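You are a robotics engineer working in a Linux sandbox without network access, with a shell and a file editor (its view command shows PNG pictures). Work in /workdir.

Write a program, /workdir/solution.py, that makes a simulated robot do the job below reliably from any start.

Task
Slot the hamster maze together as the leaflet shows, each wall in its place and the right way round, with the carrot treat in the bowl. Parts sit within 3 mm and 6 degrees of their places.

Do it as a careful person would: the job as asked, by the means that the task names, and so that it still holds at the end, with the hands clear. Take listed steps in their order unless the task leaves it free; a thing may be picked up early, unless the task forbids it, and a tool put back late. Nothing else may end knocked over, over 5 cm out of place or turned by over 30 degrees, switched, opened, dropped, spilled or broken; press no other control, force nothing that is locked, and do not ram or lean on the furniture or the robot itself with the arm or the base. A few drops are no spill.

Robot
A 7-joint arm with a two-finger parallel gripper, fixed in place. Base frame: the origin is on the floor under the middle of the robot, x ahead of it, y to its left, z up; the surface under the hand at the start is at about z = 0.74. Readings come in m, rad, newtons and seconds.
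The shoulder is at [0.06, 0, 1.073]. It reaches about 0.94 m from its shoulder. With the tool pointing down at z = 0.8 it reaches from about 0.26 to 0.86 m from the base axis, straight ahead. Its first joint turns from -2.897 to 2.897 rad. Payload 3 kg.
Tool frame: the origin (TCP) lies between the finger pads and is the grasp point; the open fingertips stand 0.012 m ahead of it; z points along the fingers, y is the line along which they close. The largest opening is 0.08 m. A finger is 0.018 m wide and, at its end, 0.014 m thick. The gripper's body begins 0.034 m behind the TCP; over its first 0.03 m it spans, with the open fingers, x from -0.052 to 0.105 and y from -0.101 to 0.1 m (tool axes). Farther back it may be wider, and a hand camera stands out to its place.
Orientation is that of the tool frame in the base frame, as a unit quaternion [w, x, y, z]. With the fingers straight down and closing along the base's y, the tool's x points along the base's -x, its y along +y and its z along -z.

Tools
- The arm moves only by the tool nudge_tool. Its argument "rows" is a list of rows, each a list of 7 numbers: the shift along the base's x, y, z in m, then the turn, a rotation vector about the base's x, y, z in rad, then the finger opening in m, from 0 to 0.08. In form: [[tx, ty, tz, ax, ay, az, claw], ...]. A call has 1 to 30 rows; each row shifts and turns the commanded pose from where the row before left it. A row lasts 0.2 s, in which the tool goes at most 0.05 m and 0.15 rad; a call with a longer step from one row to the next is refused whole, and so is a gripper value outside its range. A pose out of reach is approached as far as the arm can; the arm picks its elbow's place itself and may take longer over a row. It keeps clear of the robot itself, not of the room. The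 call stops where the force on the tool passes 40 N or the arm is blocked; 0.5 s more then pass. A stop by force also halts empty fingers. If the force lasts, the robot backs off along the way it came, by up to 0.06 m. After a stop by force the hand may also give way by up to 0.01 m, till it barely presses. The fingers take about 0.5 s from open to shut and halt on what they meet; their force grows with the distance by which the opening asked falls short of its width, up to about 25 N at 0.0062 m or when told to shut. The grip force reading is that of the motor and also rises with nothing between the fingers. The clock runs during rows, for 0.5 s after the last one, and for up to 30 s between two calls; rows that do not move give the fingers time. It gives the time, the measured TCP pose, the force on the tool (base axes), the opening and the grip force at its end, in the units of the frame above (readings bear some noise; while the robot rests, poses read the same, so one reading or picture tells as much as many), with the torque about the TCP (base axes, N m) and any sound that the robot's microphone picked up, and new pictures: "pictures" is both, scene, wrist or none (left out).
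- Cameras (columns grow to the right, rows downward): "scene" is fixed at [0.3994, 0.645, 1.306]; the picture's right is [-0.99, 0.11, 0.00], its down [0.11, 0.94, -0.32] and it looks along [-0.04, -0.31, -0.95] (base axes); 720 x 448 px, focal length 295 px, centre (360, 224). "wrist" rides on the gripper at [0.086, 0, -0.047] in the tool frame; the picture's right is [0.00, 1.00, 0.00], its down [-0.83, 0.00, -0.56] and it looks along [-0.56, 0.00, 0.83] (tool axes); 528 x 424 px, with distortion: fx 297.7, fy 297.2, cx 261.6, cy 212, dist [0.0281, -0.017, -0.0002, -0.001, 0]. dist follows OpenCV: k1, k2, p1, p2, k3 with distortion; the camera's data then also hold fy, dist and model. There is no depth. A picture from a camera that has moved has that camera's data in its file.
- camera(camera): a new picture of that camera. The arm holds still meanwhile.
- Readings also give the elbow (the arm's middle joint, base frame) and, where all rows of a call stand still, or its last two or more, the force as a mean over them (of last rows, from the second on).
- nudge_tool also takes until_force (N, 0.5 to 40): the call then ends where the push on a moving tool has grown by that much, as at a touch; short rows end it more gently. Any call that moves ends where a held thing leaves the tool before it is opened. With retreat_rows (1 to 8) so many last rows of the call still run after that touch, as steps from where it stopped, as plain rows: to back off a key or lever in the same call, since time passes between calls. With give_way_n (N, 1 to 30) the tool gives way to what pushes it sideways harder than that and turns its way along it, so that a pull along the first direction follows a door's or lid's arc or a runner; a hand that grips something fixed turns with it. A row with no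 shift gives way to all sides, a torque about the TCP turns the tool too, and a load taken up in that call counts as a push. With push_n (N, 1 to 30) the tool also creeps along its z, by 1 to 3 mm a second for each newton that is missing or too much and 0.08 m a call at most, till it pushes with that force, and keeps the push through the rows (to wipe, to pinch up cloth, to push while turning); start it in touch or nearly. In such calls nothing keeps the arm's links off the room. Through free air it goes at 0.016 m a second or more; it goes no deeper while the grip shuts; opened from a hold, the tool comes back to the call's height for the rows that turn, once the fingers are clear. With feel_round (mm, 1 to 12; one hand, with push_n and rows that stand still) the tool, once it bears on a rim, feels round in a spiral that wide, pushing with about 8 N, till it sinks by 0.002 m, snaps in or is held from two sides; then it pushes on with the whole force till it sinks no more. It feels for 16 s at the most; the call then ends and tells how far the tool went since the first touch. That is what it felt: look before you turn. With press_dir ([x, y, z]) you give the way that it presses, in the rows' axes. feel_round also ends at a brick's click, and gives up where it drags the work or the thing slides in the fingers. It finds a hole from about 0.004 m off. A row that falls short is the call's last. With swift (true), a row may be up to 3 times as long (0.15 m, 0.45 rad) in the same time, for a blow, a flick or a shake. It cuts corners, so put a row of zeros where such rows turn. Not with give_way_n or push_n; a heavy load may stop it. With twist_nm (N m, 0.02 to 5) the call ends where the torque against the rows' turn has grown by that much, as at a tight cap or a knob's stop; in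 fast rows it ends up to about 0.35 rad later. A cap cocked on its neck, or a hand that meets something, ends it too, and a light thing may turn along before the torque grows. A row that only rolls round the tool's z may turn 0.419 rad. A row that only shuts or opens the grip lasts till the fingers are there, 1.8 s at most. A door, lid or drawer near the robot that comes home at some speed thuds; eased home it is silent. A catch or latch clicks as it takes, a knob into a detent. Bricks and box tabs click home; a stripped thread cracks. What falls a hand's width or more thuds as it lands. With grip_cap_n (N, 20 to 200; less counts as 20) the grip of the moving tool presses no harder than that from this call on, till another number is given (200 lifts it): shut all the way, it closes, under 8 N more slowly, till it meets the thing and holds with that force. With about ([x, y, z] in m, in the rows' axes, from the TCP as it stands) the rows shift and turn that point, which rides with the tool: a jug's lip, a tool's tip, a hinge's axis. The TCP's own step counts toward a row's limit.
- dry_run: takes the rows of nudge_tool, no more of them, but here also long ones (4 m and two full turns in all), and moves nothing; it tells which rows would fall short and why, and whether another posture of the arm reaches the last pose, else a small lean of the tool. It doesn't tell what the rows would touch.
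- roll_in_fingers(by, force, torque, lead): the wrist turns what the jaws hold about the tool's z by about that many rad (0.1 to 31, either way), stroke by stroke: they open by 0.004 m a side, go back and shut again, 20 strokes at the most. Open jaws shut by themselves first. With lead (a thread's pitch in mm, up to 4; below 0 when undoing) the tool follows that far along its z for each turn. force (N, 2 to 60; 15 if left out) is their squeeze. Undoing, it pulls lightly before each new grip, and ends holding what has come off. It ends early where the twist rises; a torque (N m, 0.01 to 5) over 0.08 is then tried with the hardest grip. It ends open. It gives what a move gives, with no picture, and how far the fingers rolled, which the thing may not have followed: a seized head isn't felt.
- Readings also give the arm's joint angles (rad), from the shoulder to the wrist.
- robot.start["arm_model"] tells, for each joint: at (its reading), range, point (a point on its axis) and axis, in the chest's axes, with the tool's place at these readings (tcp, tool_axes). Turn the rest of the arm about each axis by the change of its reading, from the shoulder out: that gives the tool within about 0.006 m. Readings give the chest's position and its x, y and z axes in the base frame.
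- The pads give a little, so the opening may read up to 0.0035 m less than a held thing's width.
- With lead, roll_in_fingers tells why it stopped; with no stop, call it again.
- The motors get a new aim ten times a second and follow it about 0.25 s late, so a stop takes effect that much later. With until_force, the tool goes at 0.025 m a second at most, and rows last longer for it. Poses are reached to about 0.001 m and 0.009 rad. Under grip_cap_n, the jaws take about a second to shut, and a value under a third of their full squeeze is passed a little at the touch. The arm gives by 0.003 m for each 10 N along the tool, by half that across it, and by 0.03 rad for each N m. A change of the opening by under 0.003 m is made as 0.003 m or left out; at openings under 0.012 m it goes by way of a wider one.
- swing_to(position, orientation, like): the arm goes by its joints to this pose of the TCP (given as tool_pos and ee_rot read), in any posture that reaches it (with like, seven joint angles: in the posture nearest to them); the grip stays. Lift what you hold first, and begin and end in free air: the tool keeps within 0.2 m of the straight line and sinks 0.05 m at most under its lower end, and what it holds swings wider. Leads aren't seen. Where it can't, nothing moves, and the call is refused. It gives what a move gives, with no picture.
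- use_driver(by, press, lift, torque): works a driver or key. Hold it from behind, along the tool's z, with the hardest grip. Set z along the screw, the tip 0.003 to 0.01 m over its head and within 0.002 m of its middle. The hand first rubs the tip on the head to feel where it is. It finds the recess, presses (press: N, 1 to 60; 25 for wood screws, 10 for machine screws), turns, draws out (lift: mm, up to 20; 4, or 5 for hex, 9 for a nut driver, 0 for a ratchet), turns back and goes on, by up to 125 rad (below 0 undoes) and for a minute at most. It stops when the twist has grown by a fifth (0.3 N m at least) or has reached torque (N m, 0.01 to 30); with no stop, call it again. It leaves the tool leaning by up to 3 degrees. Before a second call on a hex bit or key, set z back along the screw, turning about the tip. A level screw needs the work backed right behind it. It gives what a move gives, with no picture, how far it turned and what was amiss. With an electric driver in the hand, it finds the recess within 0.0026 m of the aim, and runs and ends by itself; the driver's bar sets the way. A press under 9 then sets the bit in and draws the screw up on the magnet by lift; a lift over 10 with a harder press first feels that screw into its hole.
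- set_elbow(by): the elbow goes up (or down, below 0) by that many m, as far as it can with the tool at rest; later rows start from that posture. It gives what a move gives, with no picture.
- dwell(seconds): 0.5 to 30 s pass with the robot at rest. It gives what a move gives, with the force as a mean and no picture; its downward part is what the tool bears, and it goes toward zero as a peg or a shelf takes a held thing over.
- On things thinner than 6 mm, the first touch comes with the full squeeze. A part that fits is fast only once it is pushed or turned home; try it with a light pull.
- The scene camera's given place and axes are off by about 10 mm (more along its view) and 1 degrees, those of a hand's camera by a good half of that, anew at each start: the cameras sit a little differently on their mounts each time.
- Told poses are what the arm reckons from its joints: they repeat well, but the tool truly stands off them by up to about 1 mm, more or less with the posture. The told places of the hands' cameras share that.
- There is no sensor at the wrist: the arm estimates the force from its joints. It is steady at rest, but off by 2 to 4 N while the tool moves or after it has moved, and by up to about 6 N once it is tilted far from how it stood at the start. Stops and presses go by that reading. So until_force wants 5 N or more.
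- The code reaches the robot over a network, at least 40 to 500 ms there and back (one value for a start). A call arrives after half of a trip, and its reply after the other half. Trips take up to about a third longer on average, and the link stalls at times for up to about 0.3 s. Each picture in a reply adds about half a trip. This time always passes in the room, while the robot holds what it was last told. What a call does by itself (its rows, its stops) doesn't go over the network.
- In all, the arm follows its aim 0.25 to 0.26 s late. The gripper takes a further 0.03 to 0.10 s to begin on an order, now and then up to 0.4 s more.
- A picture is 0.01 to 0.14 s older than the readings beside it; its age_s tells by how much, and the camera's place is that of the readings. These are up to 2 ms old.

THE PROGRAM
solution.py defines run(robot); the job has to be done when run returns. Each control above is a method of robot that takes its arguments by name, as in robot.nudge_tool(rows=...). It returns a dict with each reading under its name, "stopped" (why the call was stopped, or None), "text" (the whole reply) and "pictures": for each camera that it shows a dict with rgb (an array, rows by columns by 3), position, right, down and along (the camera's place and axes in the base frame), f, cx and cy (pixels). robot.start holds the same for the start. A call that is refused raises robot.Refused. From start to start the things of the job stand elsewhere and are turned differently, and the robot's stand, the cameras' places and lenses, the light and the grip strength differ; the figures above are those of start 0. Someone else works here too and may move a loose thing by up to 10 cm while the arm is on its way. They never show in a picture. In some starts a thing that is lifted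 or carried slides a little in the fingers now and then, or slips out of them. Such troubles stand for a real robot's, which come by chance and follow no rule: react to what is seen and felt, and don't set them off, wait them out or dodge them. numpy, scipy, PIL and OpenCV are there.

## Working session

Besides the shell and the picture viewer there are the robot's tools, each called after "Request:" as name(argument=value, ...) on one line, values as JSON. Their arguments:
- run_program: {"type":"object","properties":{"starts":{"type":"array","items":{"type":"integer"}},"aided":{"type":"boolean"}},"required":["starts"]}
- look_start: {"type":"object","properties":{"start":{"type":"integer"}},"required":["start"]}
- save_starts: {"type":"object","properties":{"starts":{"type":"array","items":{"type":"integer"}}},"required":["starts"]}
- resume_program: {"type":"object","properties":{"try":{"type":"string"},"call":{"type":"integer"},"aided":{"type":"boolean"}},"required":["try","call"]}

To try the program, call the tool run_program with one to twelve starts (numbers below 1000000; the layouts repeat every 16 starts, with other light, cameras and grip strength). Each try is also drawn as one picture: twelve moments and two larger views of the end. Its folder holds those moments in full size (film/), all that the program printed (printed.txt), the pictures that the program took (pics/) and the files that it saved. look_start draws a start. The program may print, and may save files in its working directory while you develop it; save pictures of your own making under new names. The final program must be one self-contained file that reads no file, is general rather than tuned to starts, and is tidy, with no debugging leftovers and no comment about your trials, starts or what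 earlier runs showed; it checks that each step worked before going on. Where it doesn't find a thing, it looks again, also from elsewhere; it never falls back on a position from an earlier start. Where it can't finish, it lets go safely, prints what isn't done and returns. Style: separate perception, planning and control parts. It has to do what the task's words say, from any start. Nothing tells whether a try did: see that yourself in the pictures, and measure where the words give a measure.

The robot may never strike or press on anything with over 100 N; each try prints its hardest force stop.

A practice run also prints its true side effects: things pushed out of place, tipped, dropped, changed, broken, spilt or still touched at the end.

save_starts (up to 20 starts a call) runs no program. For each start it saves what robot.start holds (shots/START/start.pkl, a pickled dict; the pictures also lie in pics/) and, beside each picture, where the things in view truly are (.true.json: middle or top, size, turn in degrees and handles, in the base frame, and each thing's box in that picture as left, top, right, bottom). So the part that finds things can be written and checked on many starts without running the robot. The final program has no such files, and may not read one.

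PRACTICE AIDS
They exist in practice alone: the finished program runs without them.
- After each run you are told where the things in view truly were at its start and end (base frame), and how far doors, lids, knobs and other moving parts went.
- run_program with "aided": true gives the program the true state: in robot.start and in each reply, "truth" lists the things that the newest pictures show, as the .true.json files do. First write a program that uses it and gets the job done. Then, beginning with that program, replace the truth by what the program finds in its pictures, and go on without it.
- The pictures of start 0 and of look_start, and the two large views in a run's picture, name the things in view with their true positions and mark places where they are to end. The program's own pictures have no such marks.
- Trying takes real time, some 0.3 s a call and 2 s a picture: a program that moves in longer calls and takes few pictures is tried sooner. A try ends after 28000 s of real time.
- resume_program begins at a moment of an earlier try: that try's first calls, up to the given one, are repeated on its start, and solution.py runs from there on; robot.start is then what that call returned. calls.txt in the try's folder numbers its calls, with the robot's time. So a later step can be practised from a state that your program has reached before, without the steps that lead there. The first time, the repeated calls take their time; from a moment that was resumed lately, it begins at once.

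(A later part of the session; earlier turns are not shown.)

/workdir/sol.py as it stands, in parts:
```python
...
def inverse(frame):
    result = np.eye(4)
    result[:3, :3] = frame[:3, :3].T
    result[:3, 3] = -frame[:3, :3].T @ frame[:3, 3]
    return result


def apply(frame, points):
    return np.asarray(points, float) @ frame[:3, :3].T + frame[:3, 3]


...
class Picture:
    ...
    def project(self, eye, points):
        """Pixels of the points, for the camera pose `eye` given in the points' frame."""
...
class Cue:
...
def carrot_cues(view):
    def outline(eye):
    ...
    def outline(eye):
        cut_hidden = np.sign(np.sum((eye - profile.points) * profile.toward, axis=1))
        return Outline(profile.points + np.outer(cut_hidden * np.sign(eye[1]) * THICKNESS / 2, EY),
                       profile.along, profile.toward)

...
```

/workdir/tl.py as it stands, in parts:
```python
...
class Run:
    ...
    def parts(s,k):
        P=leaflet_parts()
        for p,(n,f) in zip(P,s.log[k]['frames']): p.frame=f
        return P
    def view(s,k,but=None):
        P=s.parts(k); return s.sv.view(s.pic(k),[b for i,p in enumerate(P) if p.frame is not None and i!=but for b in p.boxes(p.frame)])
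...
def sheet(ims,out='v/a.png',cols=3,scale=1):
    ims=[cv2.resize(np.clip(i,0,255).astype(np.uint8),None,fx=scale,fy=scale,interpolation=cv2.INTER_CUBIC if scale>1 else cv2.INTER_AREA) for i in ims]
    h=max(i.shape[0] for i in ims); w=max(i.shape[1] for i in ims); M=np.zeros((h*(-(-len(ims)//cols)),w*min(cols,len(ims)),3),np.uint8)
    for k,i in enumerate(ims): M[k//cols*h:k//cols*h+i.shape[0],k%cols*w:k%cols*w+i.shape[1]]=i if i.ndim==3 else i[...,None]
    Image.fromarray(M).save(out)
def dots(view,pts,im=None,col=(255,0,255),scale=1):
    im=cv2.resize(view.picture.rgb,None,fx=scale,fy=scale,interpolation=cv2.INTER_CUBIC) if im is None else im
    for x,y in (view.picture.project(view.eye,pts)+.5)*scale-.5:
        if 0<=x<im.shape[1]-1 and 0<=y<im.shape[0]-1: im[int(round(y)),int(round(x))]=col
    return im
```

View /workdir/v/a.png

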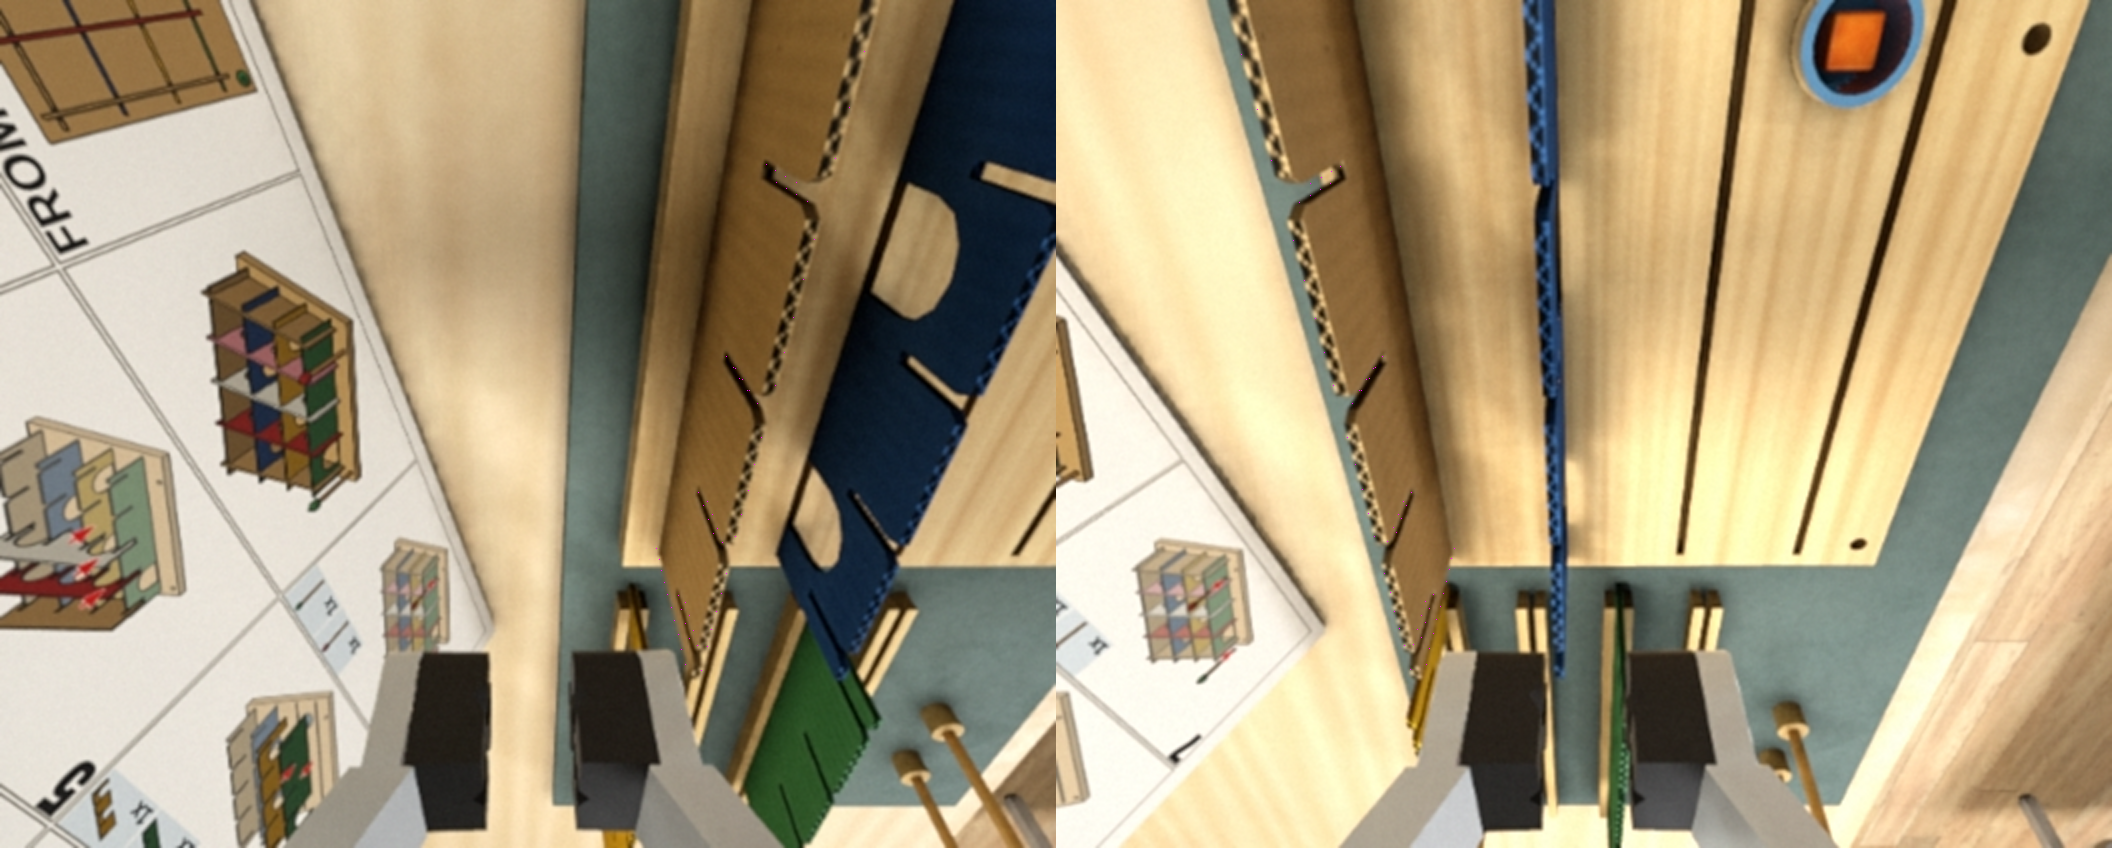

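```bash
cd /workdir && awk '/== carrot/,/== blue long/' runs/011_start3/log.txt | cut -c1-200 | head -130
```

```text
== carrot (call 42)
   #43 nudge t82 at[ 169.6 -199.   203.2] off[-0.4  0.2  0. ] [ 0.1 -0.3 -0. ] F[-0.3  0.8  0.1] gap 42.1 q3 -0.38 
   #45 nudge t86 at[ 235.2 -197.4   95.5] off[-0.8 -0.1  0.6] [ 0.5 -0.3 -0.1] F[-0.2  1.5 -0.5] gap 42.1 q3 -0.28 
 locate pic18 0.57 c[ 240.1 -199.2  -17.1] yaw 53.2 roll 0.0 pitch 0.0
 found pic18 c[ 240.1 -199.2  -17.1] yaw 53.2 roll 0.0 pitch 0.0 TRUE c[ 239.9 -198.5  -17.6] yaw -131 tilt 0 z[-25. -10.]
 take c[ 240.1 -199.2  -17.1] yaw 53.2 roll 0.0 pitch 0.0 hold [ 0.   0.  12.5] lean -0 TRUE c[ 239.9 -198.5  -17.6] yaw -131 tilt 0 z[-25. -10.]
   #47 nudge t91 at[ 240.  -199.4   30.7] off[-0.2 -0.2  0.2] [ 0.1 -0.3 -0.4] F[-0.1  1.5 -0.3] gap 31.3 q3 -0.45 
>> carrot: the carrot is no longer where it was
   #49 nudge t92 at[ 240.  -199.3   30.8] off[-0.1 -0.1  0.3] [ 0.1 -0.3 -0.4] F[-0.1  1.5 -0.7] gap 43.2 q3 -0.45 
   #50 nudge t94 at[ 239.6 -198.6  160.4] off[-0.5  0.6  0.4] [ 0.1 -0.3 -0.4] F[-0.6  1.2  0.2] gap 43.2 q3 -0.64 
   #51 nudge t97 at[ 169.5 -198.7  203.2] off[-0.5  0.5  0. ] [-0.  -0.2 -0.4] F[-0.   1.3 -1.1] gap 43.2 q3 -0.61 
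   #52 set_e t98 at[ 169.6 -198.8  203.2] off[-0.4  0.4  0. ] [-0.  -0.2 -0.4] F[-0.   1.4 -1.1] gap 43.2 q3 -0.62  out of reach, approached as far as the arm can: row 1
   #54 nudge t102 at[ 236.1 -197.1   95.4] off[0.1 0.2 0.5] [-0.   0.  -0.1] F[ 0.3  0.7 -1.4] gap 43.2 q3 -0.42 
 locate pic21 0.63 c[ 240.2 -198.9  -17.4] yaw 53.7 roll -0.0 pitch -0.0
 found pic21 c[ 240.2 -198.9  -17.4] yaw 53.7 roll -0.0 pitch -0.0 TRUE c[ 239.9 -198.5  -17.6] yaw -131 tilt 0 z[-25. -10.]
 take c[ 240.2 -198.9  -17.4] yaw 53.7 roll -0.0 pitch -0.0 hold [ 0.   0.  12.5] lean -0 TRUE c[ 239.9 -198.5  -17.6] yaw -131 tilt 0 z[-25. -10.]
   #56 nudge t107 at[ 239.7 -198.7   30.5] off[-0.5  0.2  0.4] [-0.1 -0.1 -0.2] F[ 0.2  2.2 -0.5] gap 31.3 q3 -0.58 
   #57 set_e t108 at[ 240.6 -198.4   31.1] off[0.4 0.5 1. ] [-0.3 -0.4 -0.3] F[-0.1  1.1  0.5] gap 31.3 q3 -0.28  out of reach, approached as far as the arm can: row 1
   #59 nudge t109 at[ 239.8 -197.1   24.9] off[-0.   0.2 -0.3] [-0.2 -0.3 -0.2] F[-0.8  0.4 -0.3] gap 31.3 q3 -0.27 
   #60 nudge t112 at[ 240.2 -197.1   -4.7] off[0.4 0.2 0.1] [-0.2 -0.3 -0.2] F[-0.2  0.5  0.4] gap 31.3 q3 -0.24 
   #61 nudge t113 at[ 240.2 -197.    -4.6] off[0.3 0.2 0.2] [-0.2 -0.3 -0.2] F[-0.1  0.6  0.4] gap 18.4 q3 -0.24 
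>> carrot: the carrot is not in the fingers
   #62 nudge t114 at[ 240.2 -197.1   -4.6] off[0.4 0.2 0.2] [-0.2 -0.3 -0.2] F[-0.3  0.7  0.3] gap 30.4 q3 -0.24 
   #63 nudge t116 at[ 239.7 -197.   161.2] off[-0.1  0.2  1.2] [-0.2 -0.3 -0.2] F[ 2.1  1.7 -0.9] gap 30.4 q3 -0.36 
   #64 nudge t119 at[ 170.1 -199.   204.1] off[0.1 0.2 0.9] [ 0.1 -0.2 -0.3] F[ 1.1  1.9 -0.6] gap 30.4 q3 -0.31 
   #66 nudge t122 at[ 235.8 -196.9   95.9] off[-0.1  0.3  1. ] [ 0.4  0.1 -0.5] F[-0.4  2.3  0.3] gap 30.4 q3 -0.21 
 locate pic24 0.60 c[ 240.2 -198.9  -17.1] yaw 54.7 roll -0.0 pitch -0.0
 found pic24 c[ 240.2 -198.9  -17.1] yaw 54.7 roll -0.0 pitch -0.0 TRUE c[ 239.2 -199.2  -17.6] yaw -131 tilt 0 z[-25. -10.]
 take c[ 240.2 -198.9  -17.1] yaw 54.7 roll -0.0 pitch -0.0 hold [ 0.   0.  12.5] lean -0 TRUE c[ 239.2 -199.2  -17.6] yaw -131 tilt 0 z[-25. -10.]
   #68 nudge t127 at[ 239.6 -197.9   31.1] off[-0.6  1.   0.7] [-0.1 -0.3 -0.1] F[-0.3  1.8 -0.2] gap 30.4 q3 -0.39 
   #70 nudge t129 at[ 240.4 -196.7   26.3] off[0.1 1.  1. ] [-0.2 -0.4 -0.1] F[1.1 0.4 0.6] gap 30.4 q3 -0.38 
   #71 nudge t131 at[ 239.9 -196.7   -3.4] off[-0.4  1.   1.3] [-0.1 -0.3 -0.1] F[ 0.5  0.8 -0.1] gap 30.4 q3 -0.34 
   #72 nudge t132 at[ 239.9 -196.8   -3.5] off[-0.4  0.9  1.2] [-0.1 -0.3 -0.1] F[-0.3  1.4  0.4] gap 18.6 q3 -0.34 
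>> carrot: the carrot is not in the fingers
   #73 nudge t133 at[ 239.9 -196.8   -3.5] off[-0.4  0.9  1.2] [-0.1 -0.3 -0.1] F[-0.2  1.3  0.4] gap 30.6 q3 -0.34 
   #74 nudge t135 at[ 240.1 -196.9  160.8] off[-0.2  0.7  0.8] [-0.1 -0.3 -0.1] F[ 1.6  2.2 -1.3] gap 30.6 q3 -0.51 
   #75 nudge t138 at[ 169.6 -198.8  203.9] off[-0.4  0.4  0.7] [ 0.1 -0.2 -0.3] F[-0.3  0.6  0.6] gap 30.6 q3 -0.47 
   #77 nudge t141 at[ 235.1 -195.7   95.7] off[-0.6  1.4  0.8] [ 0.2 -0.1 -0.1] F[0.4 1.8 0.7] gap 30.6 q3 -0.34 
 locate pic27 0.57 c[ 240.  -199.   -17.2] yaw 54.2 roll -0.0 pitch -0.0
 found pic27 c[ 240.  -199.   -17.2] yaw 54.2 roll -0.0 pitch -0.0 TRUE c[ 239.2 -199.2  -17.6] yaw -131 tilt 0 z[-25. -10.]
 take c[ 240.  -199.   -17.2] yaw 54.2 roll -0.0 pitch -0.0 hold [ 0.   0.  12.5] lean -0 TRUE c[ 239.2 -199.2  -17.6] yaw -131 tilt 0 z[-25. -10.]
   #79 nudge t146 at[ 239.6 -197.3   31.2] off[-0.4  1.7  0.9] [ 0.1 -0.2 -0.1] F[0.3 0.4 0.2] gap 30.6 q3 -0.49 
   #81 nudge t148 at[ 240.2 -196.5   26. ] off[-0.3  1.6  0.6] [ 0.1 -0.2 -0.1] F[ 1.2  0.5 -0.2] gap 30.6 q3 -0.48 
   #82 nudge t150 at[ 239.9 -196.7   -3.5] off[-0.6  1.5  1.1] [ 0.1 -0.2 -0.1] F[1.3 2.1 0.2] gap 30.6 q3 -0.45 
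   #83 nudge t151 at[ 239.9 -196.7   -3.4] off[-0.6  1.5  1.2] [ 0.1 -0.2 -0.1] F[1.3 1.9 0.5] gap 18.2 q3 -0.45 
>> carrot: the carrot is not in the fingers
   #84 nudge t152 at[ 239.9 -196.8   -3.5] off[-0.6  1.3  1.1] [ 0.1 -0.2 -0.1] F[1.7 1.3 1.1] gap 29.9 q3 -0.45 
   #85 nudge t154 at[ 240.1 -196.5  161.3] off[-0.5  1.6  1.3] [-0.2 -0.4 -0.1] F[0.2 1.5 0.4] gap 29.9 q3 -0.72 
   #86 nudge t157 at[ 169.5 -197.5  204.2] off[-0.5  1.7  1. ] [ 0.1 -0.4 -0.4] F[ 0.9  2.5 -0.2] gap 29.9 q3 -0.71 
   #87 set_e t158 at[ 169.6 -197.4  204.2] off[-0.4  1.8  1. ] [ 0.1 -0.4 -0.4] F[ 1.2  2.2 -0.3] gap 29.9 q3 -0.71  out of reach, approached as far as the arm can: row 1
   #89 nudge t162 at[ 233.4 -198.3   96.1] off[-0.7  1.3  1.2] [ 0.1 -0.3 -0.4] F[-0.   2.3  0.2] gap 29.9 q3 -0.48 
 locate pic30 0.52 c[ 239.5 -198.8  -17.2] yaw 55.4 roll 0.0 pitch -0.0
 found pic30 c[ 239.5 -198.8  -17.2] yaw 55.4 roll 0.0 pitch -0.0 TRUE c[ 238.5 -198.5  -17.6] yaw -130 tilt 0 z[-25. -10.]
 take c[ 239.5 -198.8  -17.2] yaw 55.4 roll 0.0 pitch -0.0 hold [ 0.   0.  12.5] lean -0 TRUE c[ 238.5 -198.5  -17.6] yaw -130 tilt 0 z[-25. -10.]
   #91 nudge t166 at[ 238.7 -197.5   31.2] off[-0.8  1.3  0.9] [-0.1 -0.2 -0.1] F[0.7 1.1 0.6] gap 29.9 q3 -0.60 
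   #92 set_e t168 at[ 238.9 -197.6   31.3] off[-0.6  1.2  1. ] [-0.1 -0.3 -0.1] F[ 0.6  1.7 -0. ] gap 29.9 q3 -0.36  out of reach, approached as far as the arm can: row 1
   #94 nudge t169 at[ 238.6 -196.3   27. ] off[-1.3  1.5  1.4] [-0.1 -0.2 -0.1] F[0.5 0.9 0.6] gap 29.9 q3 -0.36 
   #95 nudge t171 at[ 238.9 -196.3   -3.3] off[-1.1  1.5  1.1] [-0.1 -0.2 -0.1] F[0.9 0.8 1.6] gap 29.9 q3 -0.31 
   #96 nudge t172 at[ 238.8 -196.4   -3.4] off[-1.1  1.4  1. ] [-0.1 -0.2 -0.1] F[0.6 1.2 1.6] gap 18.2 q3 -0.31 
>> carrot: the carrot is not in the fingers
   #97 nudge t174 at[ 238.8 -196.4   -3.4] off[-1.1  1.4  1. ] [-0.1 -0.2 -0.1] F[0.8 1.4 0.6] gap 30.1 q3 -0.31 
   #98 nudge t176 at[ 238.5 -196.8  160.9] off[-1.4  1.   0.9] [-0.1 -0.2 -0.1] F[1.2 0.4 0.8] gap 30.1 q3 -0.47 
   #99 nudge t178 at[ 168.9 -198.2  204.2] off[-1.1  1.   1. ] [ 0.3 -0.2 -0.4] F[-0.2 -0.4  0.5] gap 30.1 q3 -0.43 
   #101 nudge t182 at[ 233.3 -195.7   96.4] off[-1.2  1.2  1.5] [ 0.3 -0.3 -0.1] F[ 0.2 -0.2 -0.4] gap 30.1 q3 -0.30 
 locate pic33 0.53 c[ 238.7 -198.6  -17.1] yaw 55.5 roll 0.0 pitch -0.0
 found pic33 c[ 238.7 -198.6  -17.1] yaw 55.5 roll 0.0 pitch -0.0 TRUE c[ 238.5 -198.5  -17.6] yaw -129 tilt 0 z[-25. -10.]
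 take c[ 238.7 -198.6  -17.1] yaw 55.5 roll 0.0 pitch -0.0 hold [ 0.   0.  12.5] lean -0 TRUE c[ 238.5 -198.5  -17.6] yaw -129 tilt 0 z[-25. -10.]
   #103 nudge t187 at[ 237.7 -197.5   32. ] off[-1.   1.1  1.6] [-0.1 -0.5 -0. ] F[0.9 0.5 0.4] gap 30.1 q3 -0.46 
   #105 nudge t188 at[ 237.3 -196.2   26.1] off[-1.   1.2  0.7] [-0.  -0.4 -0. ] F[-0.3  0.3  0.8] gap 30.1 q3 -0.45 
   #106 nudge t190 at[ 237.7 -196.3   -3.7] off[-0.7  1.1  0.9] [-0.1 -0.5 -0. ] F[1.6 1.3 0.7] gap 30.1 q3 -0.40 
   #107 nudge t191 at[ 237.7 -196.1   -3.1] off[-0.7  1.2  1.5] [ 0.  -0.6 -0. ] F[2.2 1.9 2.4] gap 14.0 q3 -0.40 
   #109 nudge t193 at[ 236.9 -195.8   11.3] off[-1.5  1.6  0.9] [-0.1 -0.5 -0. ] F[ 0.6 -0.1 -0.7] gap 14.0 q3 -0.42 
   #110 nudge t196 at[ 88.7 -46.3  62.2] off[-1.3  1.7  1.2] [ 0.2 -0.3 -0.3] F[-0.4  0.8  0.8] gap 14.0 q3 -0.39 
  sight c[ 89.3 -47.4  48. ] yaw 89.8 roll -0.3 pitch -0.3 TRUE c[ 88.4 -46.   48.4] yaw -89 tilt 3 z[40. 56.]
   #112 nudge t199 at[ 89.6 -47.9  40.9] off[-1.1  1.7  0.9] [-0.  -0.2 -0.3] F[-0.3  1.4 -0.1] gap 14.0 q3 -0.37 
  sight c[ 90.2 -49.2  26.5] yaw 89.9 roll 0.1 pitch 0.4 TRUE c[ 89.9 -47.4  27.4] yaw -89 tilt 4 z[19. 35.]
   #114 nudge t200 at[ 89.8 -48.   41.8] off[-0.8  1.4  1.3] [ 0.  -0.  -0.5] F[0.8 2.3 1. ] gap 14.0 q3 -0.37 
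  sight c[ 90.3 -49.2  27.5] yaw 89.9 roll 0.1 pitch -0.2 TRUE c[ 89.9 -47.4  28.4] yaw -89 tilt 3 z[20. 36.]
   #116 nudge t202 at[ 89.6 -47.   40.7] off[-0.7  2.2  0.7] [ 0.2 -0.4 -0.1] F[-0.7  1.6 -0. ] gap 14.0 q3 -0.37 
   #117 nudge t204 at[ 89.5 -47.5  31.9] off[-0.7  1.7  0.9] [ 0.2 -0.4 -0.1] F[ 0.6  1.4 -0.4] gap 14.0 q3 -0.38 
   #118 nudge t205 at[ 89.6 -47.5  32. ] off[-0.6  1.7  1. ] [-0.3 -0.6 -0.1] F[-0.4  1.5 -0.2] gap 23.0 q3 -0.39 
   #119 nudge t206 at[ 88.8 -47.7  62.1] off[-1.4  1.5  1.1] [-0.2 -0.5 -0.1] F[ 2.2  1.9 -1.5] gap 23.0 q3 -0.41 
   #120 nudge t209 at[ 88.8 -33.7 112.5] off[-1.1  1.5  0.9] [-0.2 -0.4 -0.1] F[ 0.4  1.6 -1.2] gap 23.0 q3 -0.44 
 carrot in bowl pic39 True TRUE c[ 88.4 -48.8   0.4] yaw -87 tilt 0 z[-7.  8.]
== blue long wall (call 121)
```

```bash
cd /workdir && awk '/== carrot/,/== blue long/' runs/011_start4/log.txt | cut -c1-200 | head -30; for s in 10 14; do awk '/== bowl/,/== carrot/' runs/011_start$s/log.txt | cut -c1-200 | grep -v nudge; done
```

```text
== carrot (call 41)
   #42 nudge t76 at[ 169.8 -199.4  203.5] off[-0.2 -0.2  0.3] [ 0.1 -0.  -0.2] F[-2.3  0.3  0.4] gap 42.6 q3 -0.05 
   #44 nudge t79 at[157.  -63.3 103.8] off[-0.4  0.4 -0.1] [ 0.1 -0.3 -0.2] F[-0.3  2.7  0.7] gap 42.6 q3 0.14 
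 locate pic18 0.77 c[161.6 -66.2  -8.3] yaw 76.9 roll -0.0 pitch 0.0
 found pic18 c[161.6 -66.2  -8.3] yaw 76.9 roll -0.0 pitch 0.0 TRUE c[162.3 -65.8  -9.9] yaw -6 tilt 0 z[-16.  -1.]
 take c[161.6 -66.2  -8.3] yaw 76.9 roll -0.0 pitch 0.0 hold [-0.4  3.1 15.1] lean -23 TRUE c[162.3 -65.8  -9.9] yaw -6 tilt 0 z[-16.  -1.]
   #46 nudge t83 at[157.9 -65.3  41.8] off[-0.6  0.6  0. ] [ 0.1 -0.2 -0.2] F[1.9 1.5 3.2] gap 31.4 q3 -0.10 
>> carrot: the carrot is no longer where it was
   #48 nudge t84 at[157.9 -65.3  42. ] off[-0.6  0.6  0.2] [ 0.2 -0.3 -0.2] F[1.9 1.5 3.2] gap 43.5 q3 -0.10 
   #49 nudge t86 at[158.7 -65.5 160.3] off[0.2 0.4 0.3] [ 0.1 -0.2 -0.2] F[-1.4  1.6  2. ] gap 43.5 q3 -0.04 
   #50 nudge t90 at[ 169.8 -198.1  203.3] off[-0.2  1.1  0.1] [-0.2 -0.3 -0.1] F[-2.2  1.2  1.4] gap 43.5 q3 -0.12 
   #52 nudge t94 at[157.2 -63.9 104.2] off[-0.1  0.3  0.3] [ 0.1 -0.2 -0.3] F[-0.1  0.1  1.4] gap 43.5 q3 0.06 
 locate pic21 0.77 c[161.6 -66.4  -8.3] yaw -12.9 roll 0.0 pitch 0.0
 found pic21 c[161.6 -66.4  -8.3] yaw -12.9 roll 0.0 pitch 0.0 TRUE c[162.3 -65.8  -9.9] yaw -6 tilt 0 z[-16.  -1.]
 take c[161.6 -66.4  -8.3] yaw -12.9 roll 0.0 pitch 0.0 hold [-3.1 -0.4 15.1] lean -23 TRUE c[162.3 -65.8  -9.9] yaw -6 tilt 0 z[-16.  -1.]
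   #54 nudge t98 at[158.5 -65.4  41.6] off[-0.   0.6 -0.2] [ 0.3  0.  -0.2] F[-1.3  1.1  5. ] gap 31.4 q3 -0.14 
>> carrot: the carrot is no longer where it was
   #56 nudge t99 at[158.5 -65.4  41.7] off[-0.   0.6 -0.1] [ 0.3  0.  -0.3] F[-1.3  1.2  4.9] gap 43.5 q3 -0.14 
   #57 nudge t101 at[158.8 -65.6 160.2] off[0.3 0.5 0.2] [ 0.3  0.  -0.3] F[-0.1  1.3  2. ] gap 43.5 q3 -0.12 
   #58 nudge t105 at[ 170.2 -198.6  202.5] off[ 0.2  0.6 -0.7] [ 0.1 -0.  -0.3] F[-1.6  0.5  0.1] gap 43.5 q3 -0.22 
   #60 nudge t108 at[158.1 -63.8 103.7] off[ 0.6  0.2 -0.2] [ 0.2 -0.  -0.2] F[-0.9  0.2  0.7] gap 43.5 q3 -0.02 
 locate pic24 0.75 c[161.6 -66.5  -8.3] yaw 77.5 roll -0.0 pitch -0.0
 found pic24 c[161.6 -66.5  -8.3] yaw 77.5 roll -0.0 pitch -0.0 TRUE c[162.3 -65.8  -9.9] yaw -6 tilt 0 z[-16.  -1.]
 take c[161.6 -66.5  -8.3] yaw 77.5 roll -0.0 pitch -0.0 hold [-0.4  3.1 15.1] lean -23 TRUE c[162.3 -65.8  -9.9] yaw -6 tilt 0 z[-16.  -1.]
   #62 nudge t112 at[158.5 -66.   40.9] off[-0.   0.1 -0.9] [ 0.2  0.  -0.2] F[-0.7  1.8  1.8] gap 31.4 q3 -0.21 
>> carrot: the carrot is no longer where it was
   #64 nudge t114 at[158.5 -66.   41. ] off[-0.   0.1 -0.8] [ 0.2  0.  -0.2] F[-0.7  1.8  1.8] gap 43.5 q3 -0.21 
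   #65 nudge t115 at[158.7 -65.4 159.7] off[ 0.2  0.7 -0.3] [ 0.2  0.  -0.2] F[-1.4  0.3  2.7] gap 43.5 q3 -0.17 
   #66 nudge t119 at[ 170.  -198.9  202.7] off[ 0.   0.3 -0.5] [ 0.1 -0.  -0.3] F[-1.8  1.7  1.9] gap 43.5 q3 -0.31 
   #68 nudge t123 at[157.5 -64.  103.7] off[ 0.1 -0.2 -0.2] [ 0.3 -0.  -0.3] F[-1.9  0.1 -0.6] gap 43.5 q3 -0.09 
== bowl (call 17)
 locate pic9 0.43 c[-177.7 -134.2   -3.6] yaw -0.7 roll 8.7 pitch -8.7
 found pic9 c[-177.7 -134.2   -3.6] yaw -0.7 roll 8.7 pitch -8.7 TRUE c[-179.9 -137.5   -3.2] yaw -103 tilt 0 z[-16.  11.]
 take c[-177.7 -134.2   -3.6] yaw -0.7 roll 8.7 pitch -8.7 hold [ 0.   0.  26.5] lean -0 TRUE c[-179.9 -137.5   -3.2] yaw -103 tilt 0 z[-16.  11.]
>> bowl: the bowl is no longer where it was
 locate pic12 0.39 c[-176.9 -132.5   -3.4] yaw -1.3 roll 13.2 pitch -11.1
 locate pic14 0.76 c[-180.  -137.    -2.4] yaw 0.0 roll 0.0 pitch -0.0
 found pic14 c[-180.  -137.    -2.4] yaw 0.0 roll 0.0 pitch -0.0 TRUE c[-179.9 -137.5   -3.2] yaw -103 tilt 0 z[-16.  11.]
 take c[-180.  -137.    -2.4] yaw 0.0 roll 0.0 pitch -0.0 hold [ 0.   0.  26.5] lean -0 TRUE c[-179.9 -137.5   -3.2] yaw -103 tilt 0 z[-16.  11.]
  pic17 measure 0.57 slid [-0.5  0.   0.3] [-0.1 -0.6 -0. ]
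  sight c[ 89.5 -49.1  36.3] yaw 135.1 roll -0.2 pitch -0.5 TRUE c[ 90.2 -49.7  35.5] yaw -119 tilt 0 z[23. 50.]
  pic18 measure 0.65 slid [-0.3  0.1  0.2] [-0.3 -0.4 -0. ]
  sight c[ 89.8 -49.2  18.2] yaw 135.0 roll 0.3 pitch 0.1 TRUE c[ 90.2 -49.7  17.5] yaw -119 tilt 1 z[ 5. 32.]
  pic19 measure 0.62 slid [-0.1  0.   0. ] [-0.1 -0.3 -0. ]
  sight c[ 90.9 -48.7  17.4] yaw 135.0 roll -0.0 pitch -0.2 TRUE c[ 90.9 -49.   16.5] yaw -119 tilt 0 z[ 4. 31.]
 confirm pic21 bowl 0.73 c[ 90.3 -49.1   1.6] yaw 135.0 roll -0.0 pitch -0.3 TRUE c[ 90.2 -49.7   0.5] yaw -119 tilt 0 z[-12.  15.]
== carrot (call 54)
== bowl (call 16)
 locate pic9 0.67 c[-238.9 -147.9   -2.5] yaw -0.0 roll 0.0 pitch 0.0
 found pic9 c[-238.9 -147.9   -2.5] yaw -0.0 roll 0.0 pitch 0.0 TRUE c[-239.5 -148.4   -3.6] yaw 24 tilt 0 z[-16.  11.]
 take c[-238.9 -147.9   -2.5] yaw -0.0 roll 0.0 pitch 0.0 hold [ 0.   0.  26.5] lean -0 TRUE c[-239.5 -148.4   -3.6] yaw 24 tilt 0 z[-16.  11.]
>> bowl: the bowl is no longer where it was
 locate pic12 0.65 c[-199.2  -80.3   -2.4] yaw 0.0 roll 0.0 pitch -0.0
 found pic12 c[-199.2  -80.3   -2.4] yaw 0.0 roll 0.0 pitch -0.0 TRUE c[-199.9  -80.5   -3.6] yaw 23 tilt 0 z[-16.  11.]
 take c[-199.2  -80.3   -2.4] yaw 0.0 roll 0.0 pitch -0.0 hold [ 1.6 -2.7 29.1] lean 23 TRUE c[-199.9  -80.5   -3.6] yaw 23 tilt 0 z[-16.  11.]
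  pic15 measure 0.62 slid [ 0.3 -0.3  0.3] [ 0.1  0.1 -0.1]
  sight c[ 91.3 -49.1  37.6] yaw 60.1 roll -0.0 pitch 0.1 TRUE c[ 90.  -49.5  37.6] yaw -37 tilt 0 z[24. 51.]
  pic16 measure 0.60 slid [0.3 0.1 0.3] [-0.2  0.   0.1]
  sight c[ 90.2 -48.5  18.3] yaw 60.1 roll 0.3 pitch -0.0 TRUE c[ 89.3 -48.8  17.6] yaw -37 tilt 0 z[ 5. 32.]
  pic17 measure 0.58 slid [ 0.4 -0.1  0.3] [-0.1  0.2  0. ]
  sight c[ 89.3 -49.1  17.3] yaw 60.1 roll 0.2 pitch 0.2 TRUE c[ 88.6 -49.5  16.6] yaw -37 tilt 0 z[ 4. 31.]
   #48 set_e t83 at[137.9 -66.  105. ] off[ 0.1  0.3 -0. ] [-0.1  0.1  0. ] F[ 1.3  1.6 -0.4] gap 41.9 q3 -0.49  out of reach, approached as far as the arm can: row 1
 confirm pic19 bowl 0.62 c[ 90.5 -49.4   1.6] yaw 60.0 roll -0.1 pitch -0.4 TRUE c[ 90.  -49.5   0.6] yaw -37 tilt 0 z[-12.  15.]
== carrot (call 51)
```

```bash
cd /workdir && cat > t_c.py <<'EOF'
from tl import *
ims=[]
for name,ks in (('011_start3',(18,19,22,35)),('011_start4',(18,19))):
    R=Run(name)
    for k in ks:
        v=R.view(k,1); P=R.parts(k+1); c=P[1]
        im=cv2.resize(v.picture.rgb,None,fx=3,fy=3,interpolation=cv2.INTER_CUBIC)
        fr=c.frame
        cue=carrot_cues(v)[0]
        im=dots(v,apply(fr,cue.outline(apply(inverse(fr),v.eye[:3,3])).points),im,scale=3,col=(0,255,255))
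        x,y=(v.picture.project(v.eye,fr[:3,3])*3).astype(int)
        ims.append(im[max(y-220,0):y+220,max(x-300,0):x+300])
sheet(ims,cols=3)
EOF
python t_c.py
```

```text
Traceback (most recent call last):
  File "/workdir/t_c.py", line 10, in <module>
    im=dots(v,apply(fr,cue.outline(apply(inverse(fr),v.eye[:3,3])).points),im,scale=3,col=(0,255,255))
                                         ~~~~~~~^^^^
  File "/workdir/sol.py", line 34, in inverse
    result[:3, :3] = frame[:3, :3].T
                     ~~~~~^^^^^^^^
TypeError: 'NoneType' object is not subscriptable
```

View /workdir/v/a.png

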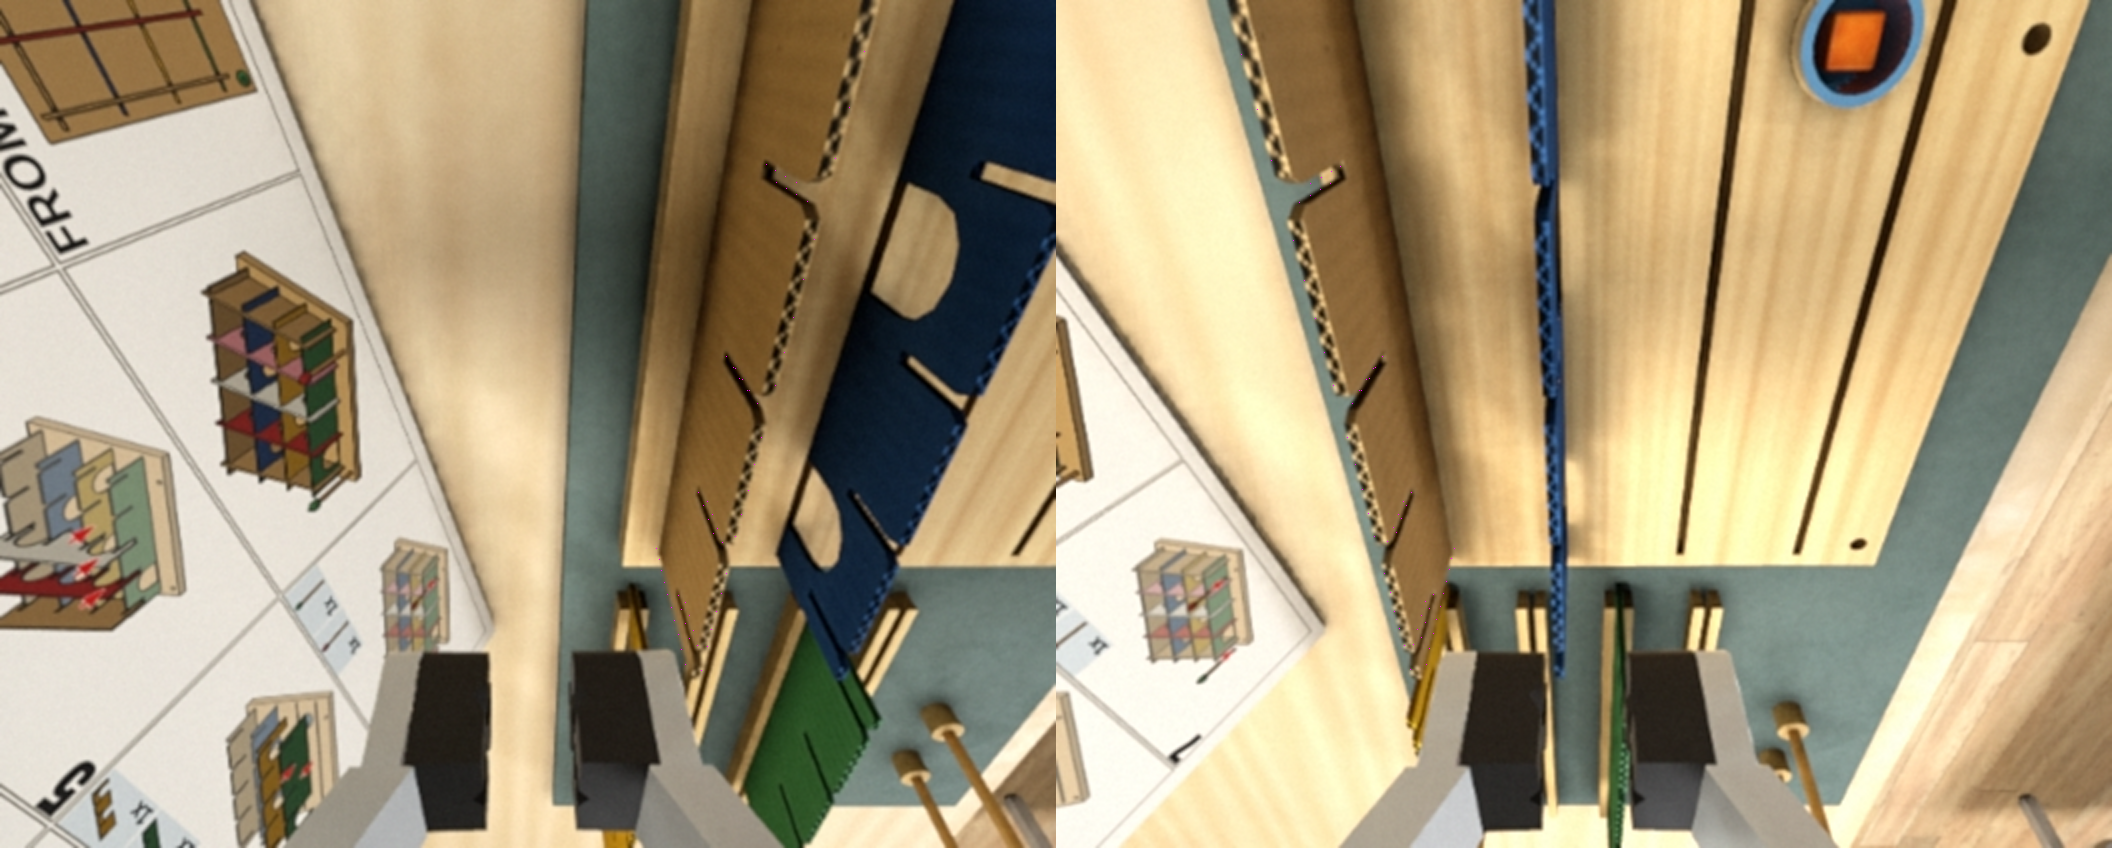

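```bash
cd /workdir && cat > t_c.py <<'EOF'
from tl import *
ims=[]
for name,ks,kk in (('011_start3',(18,19,22,34),19),('011_start4',(18,19),19)):
    R=Run(name)
    fr=R.parts(kk)[1].frame
    for k in ks:
        v=R.view(k,1)
        im=cv2.resize(v.picture.rgb,None,fx=3,fy=3,interpolation=cv2.INTER_CUBIC)
        cue=carrot_cues(v)[0]
        im=dots(v,apply(fr,cue.outline(apply(inverse(fr),v.eye[:3,3])).points),im,scale=3,col=(0,255,255))
        x,y=(v.picture.project(v.eye,fr[:3,3])*3).astype(int)
        ims.append(im[max(y-220,0):y+220,max(x-300,0):x+300])
sheet(ims,cols=3)
EOF
python t_c.py
```

```text
(no output)
```

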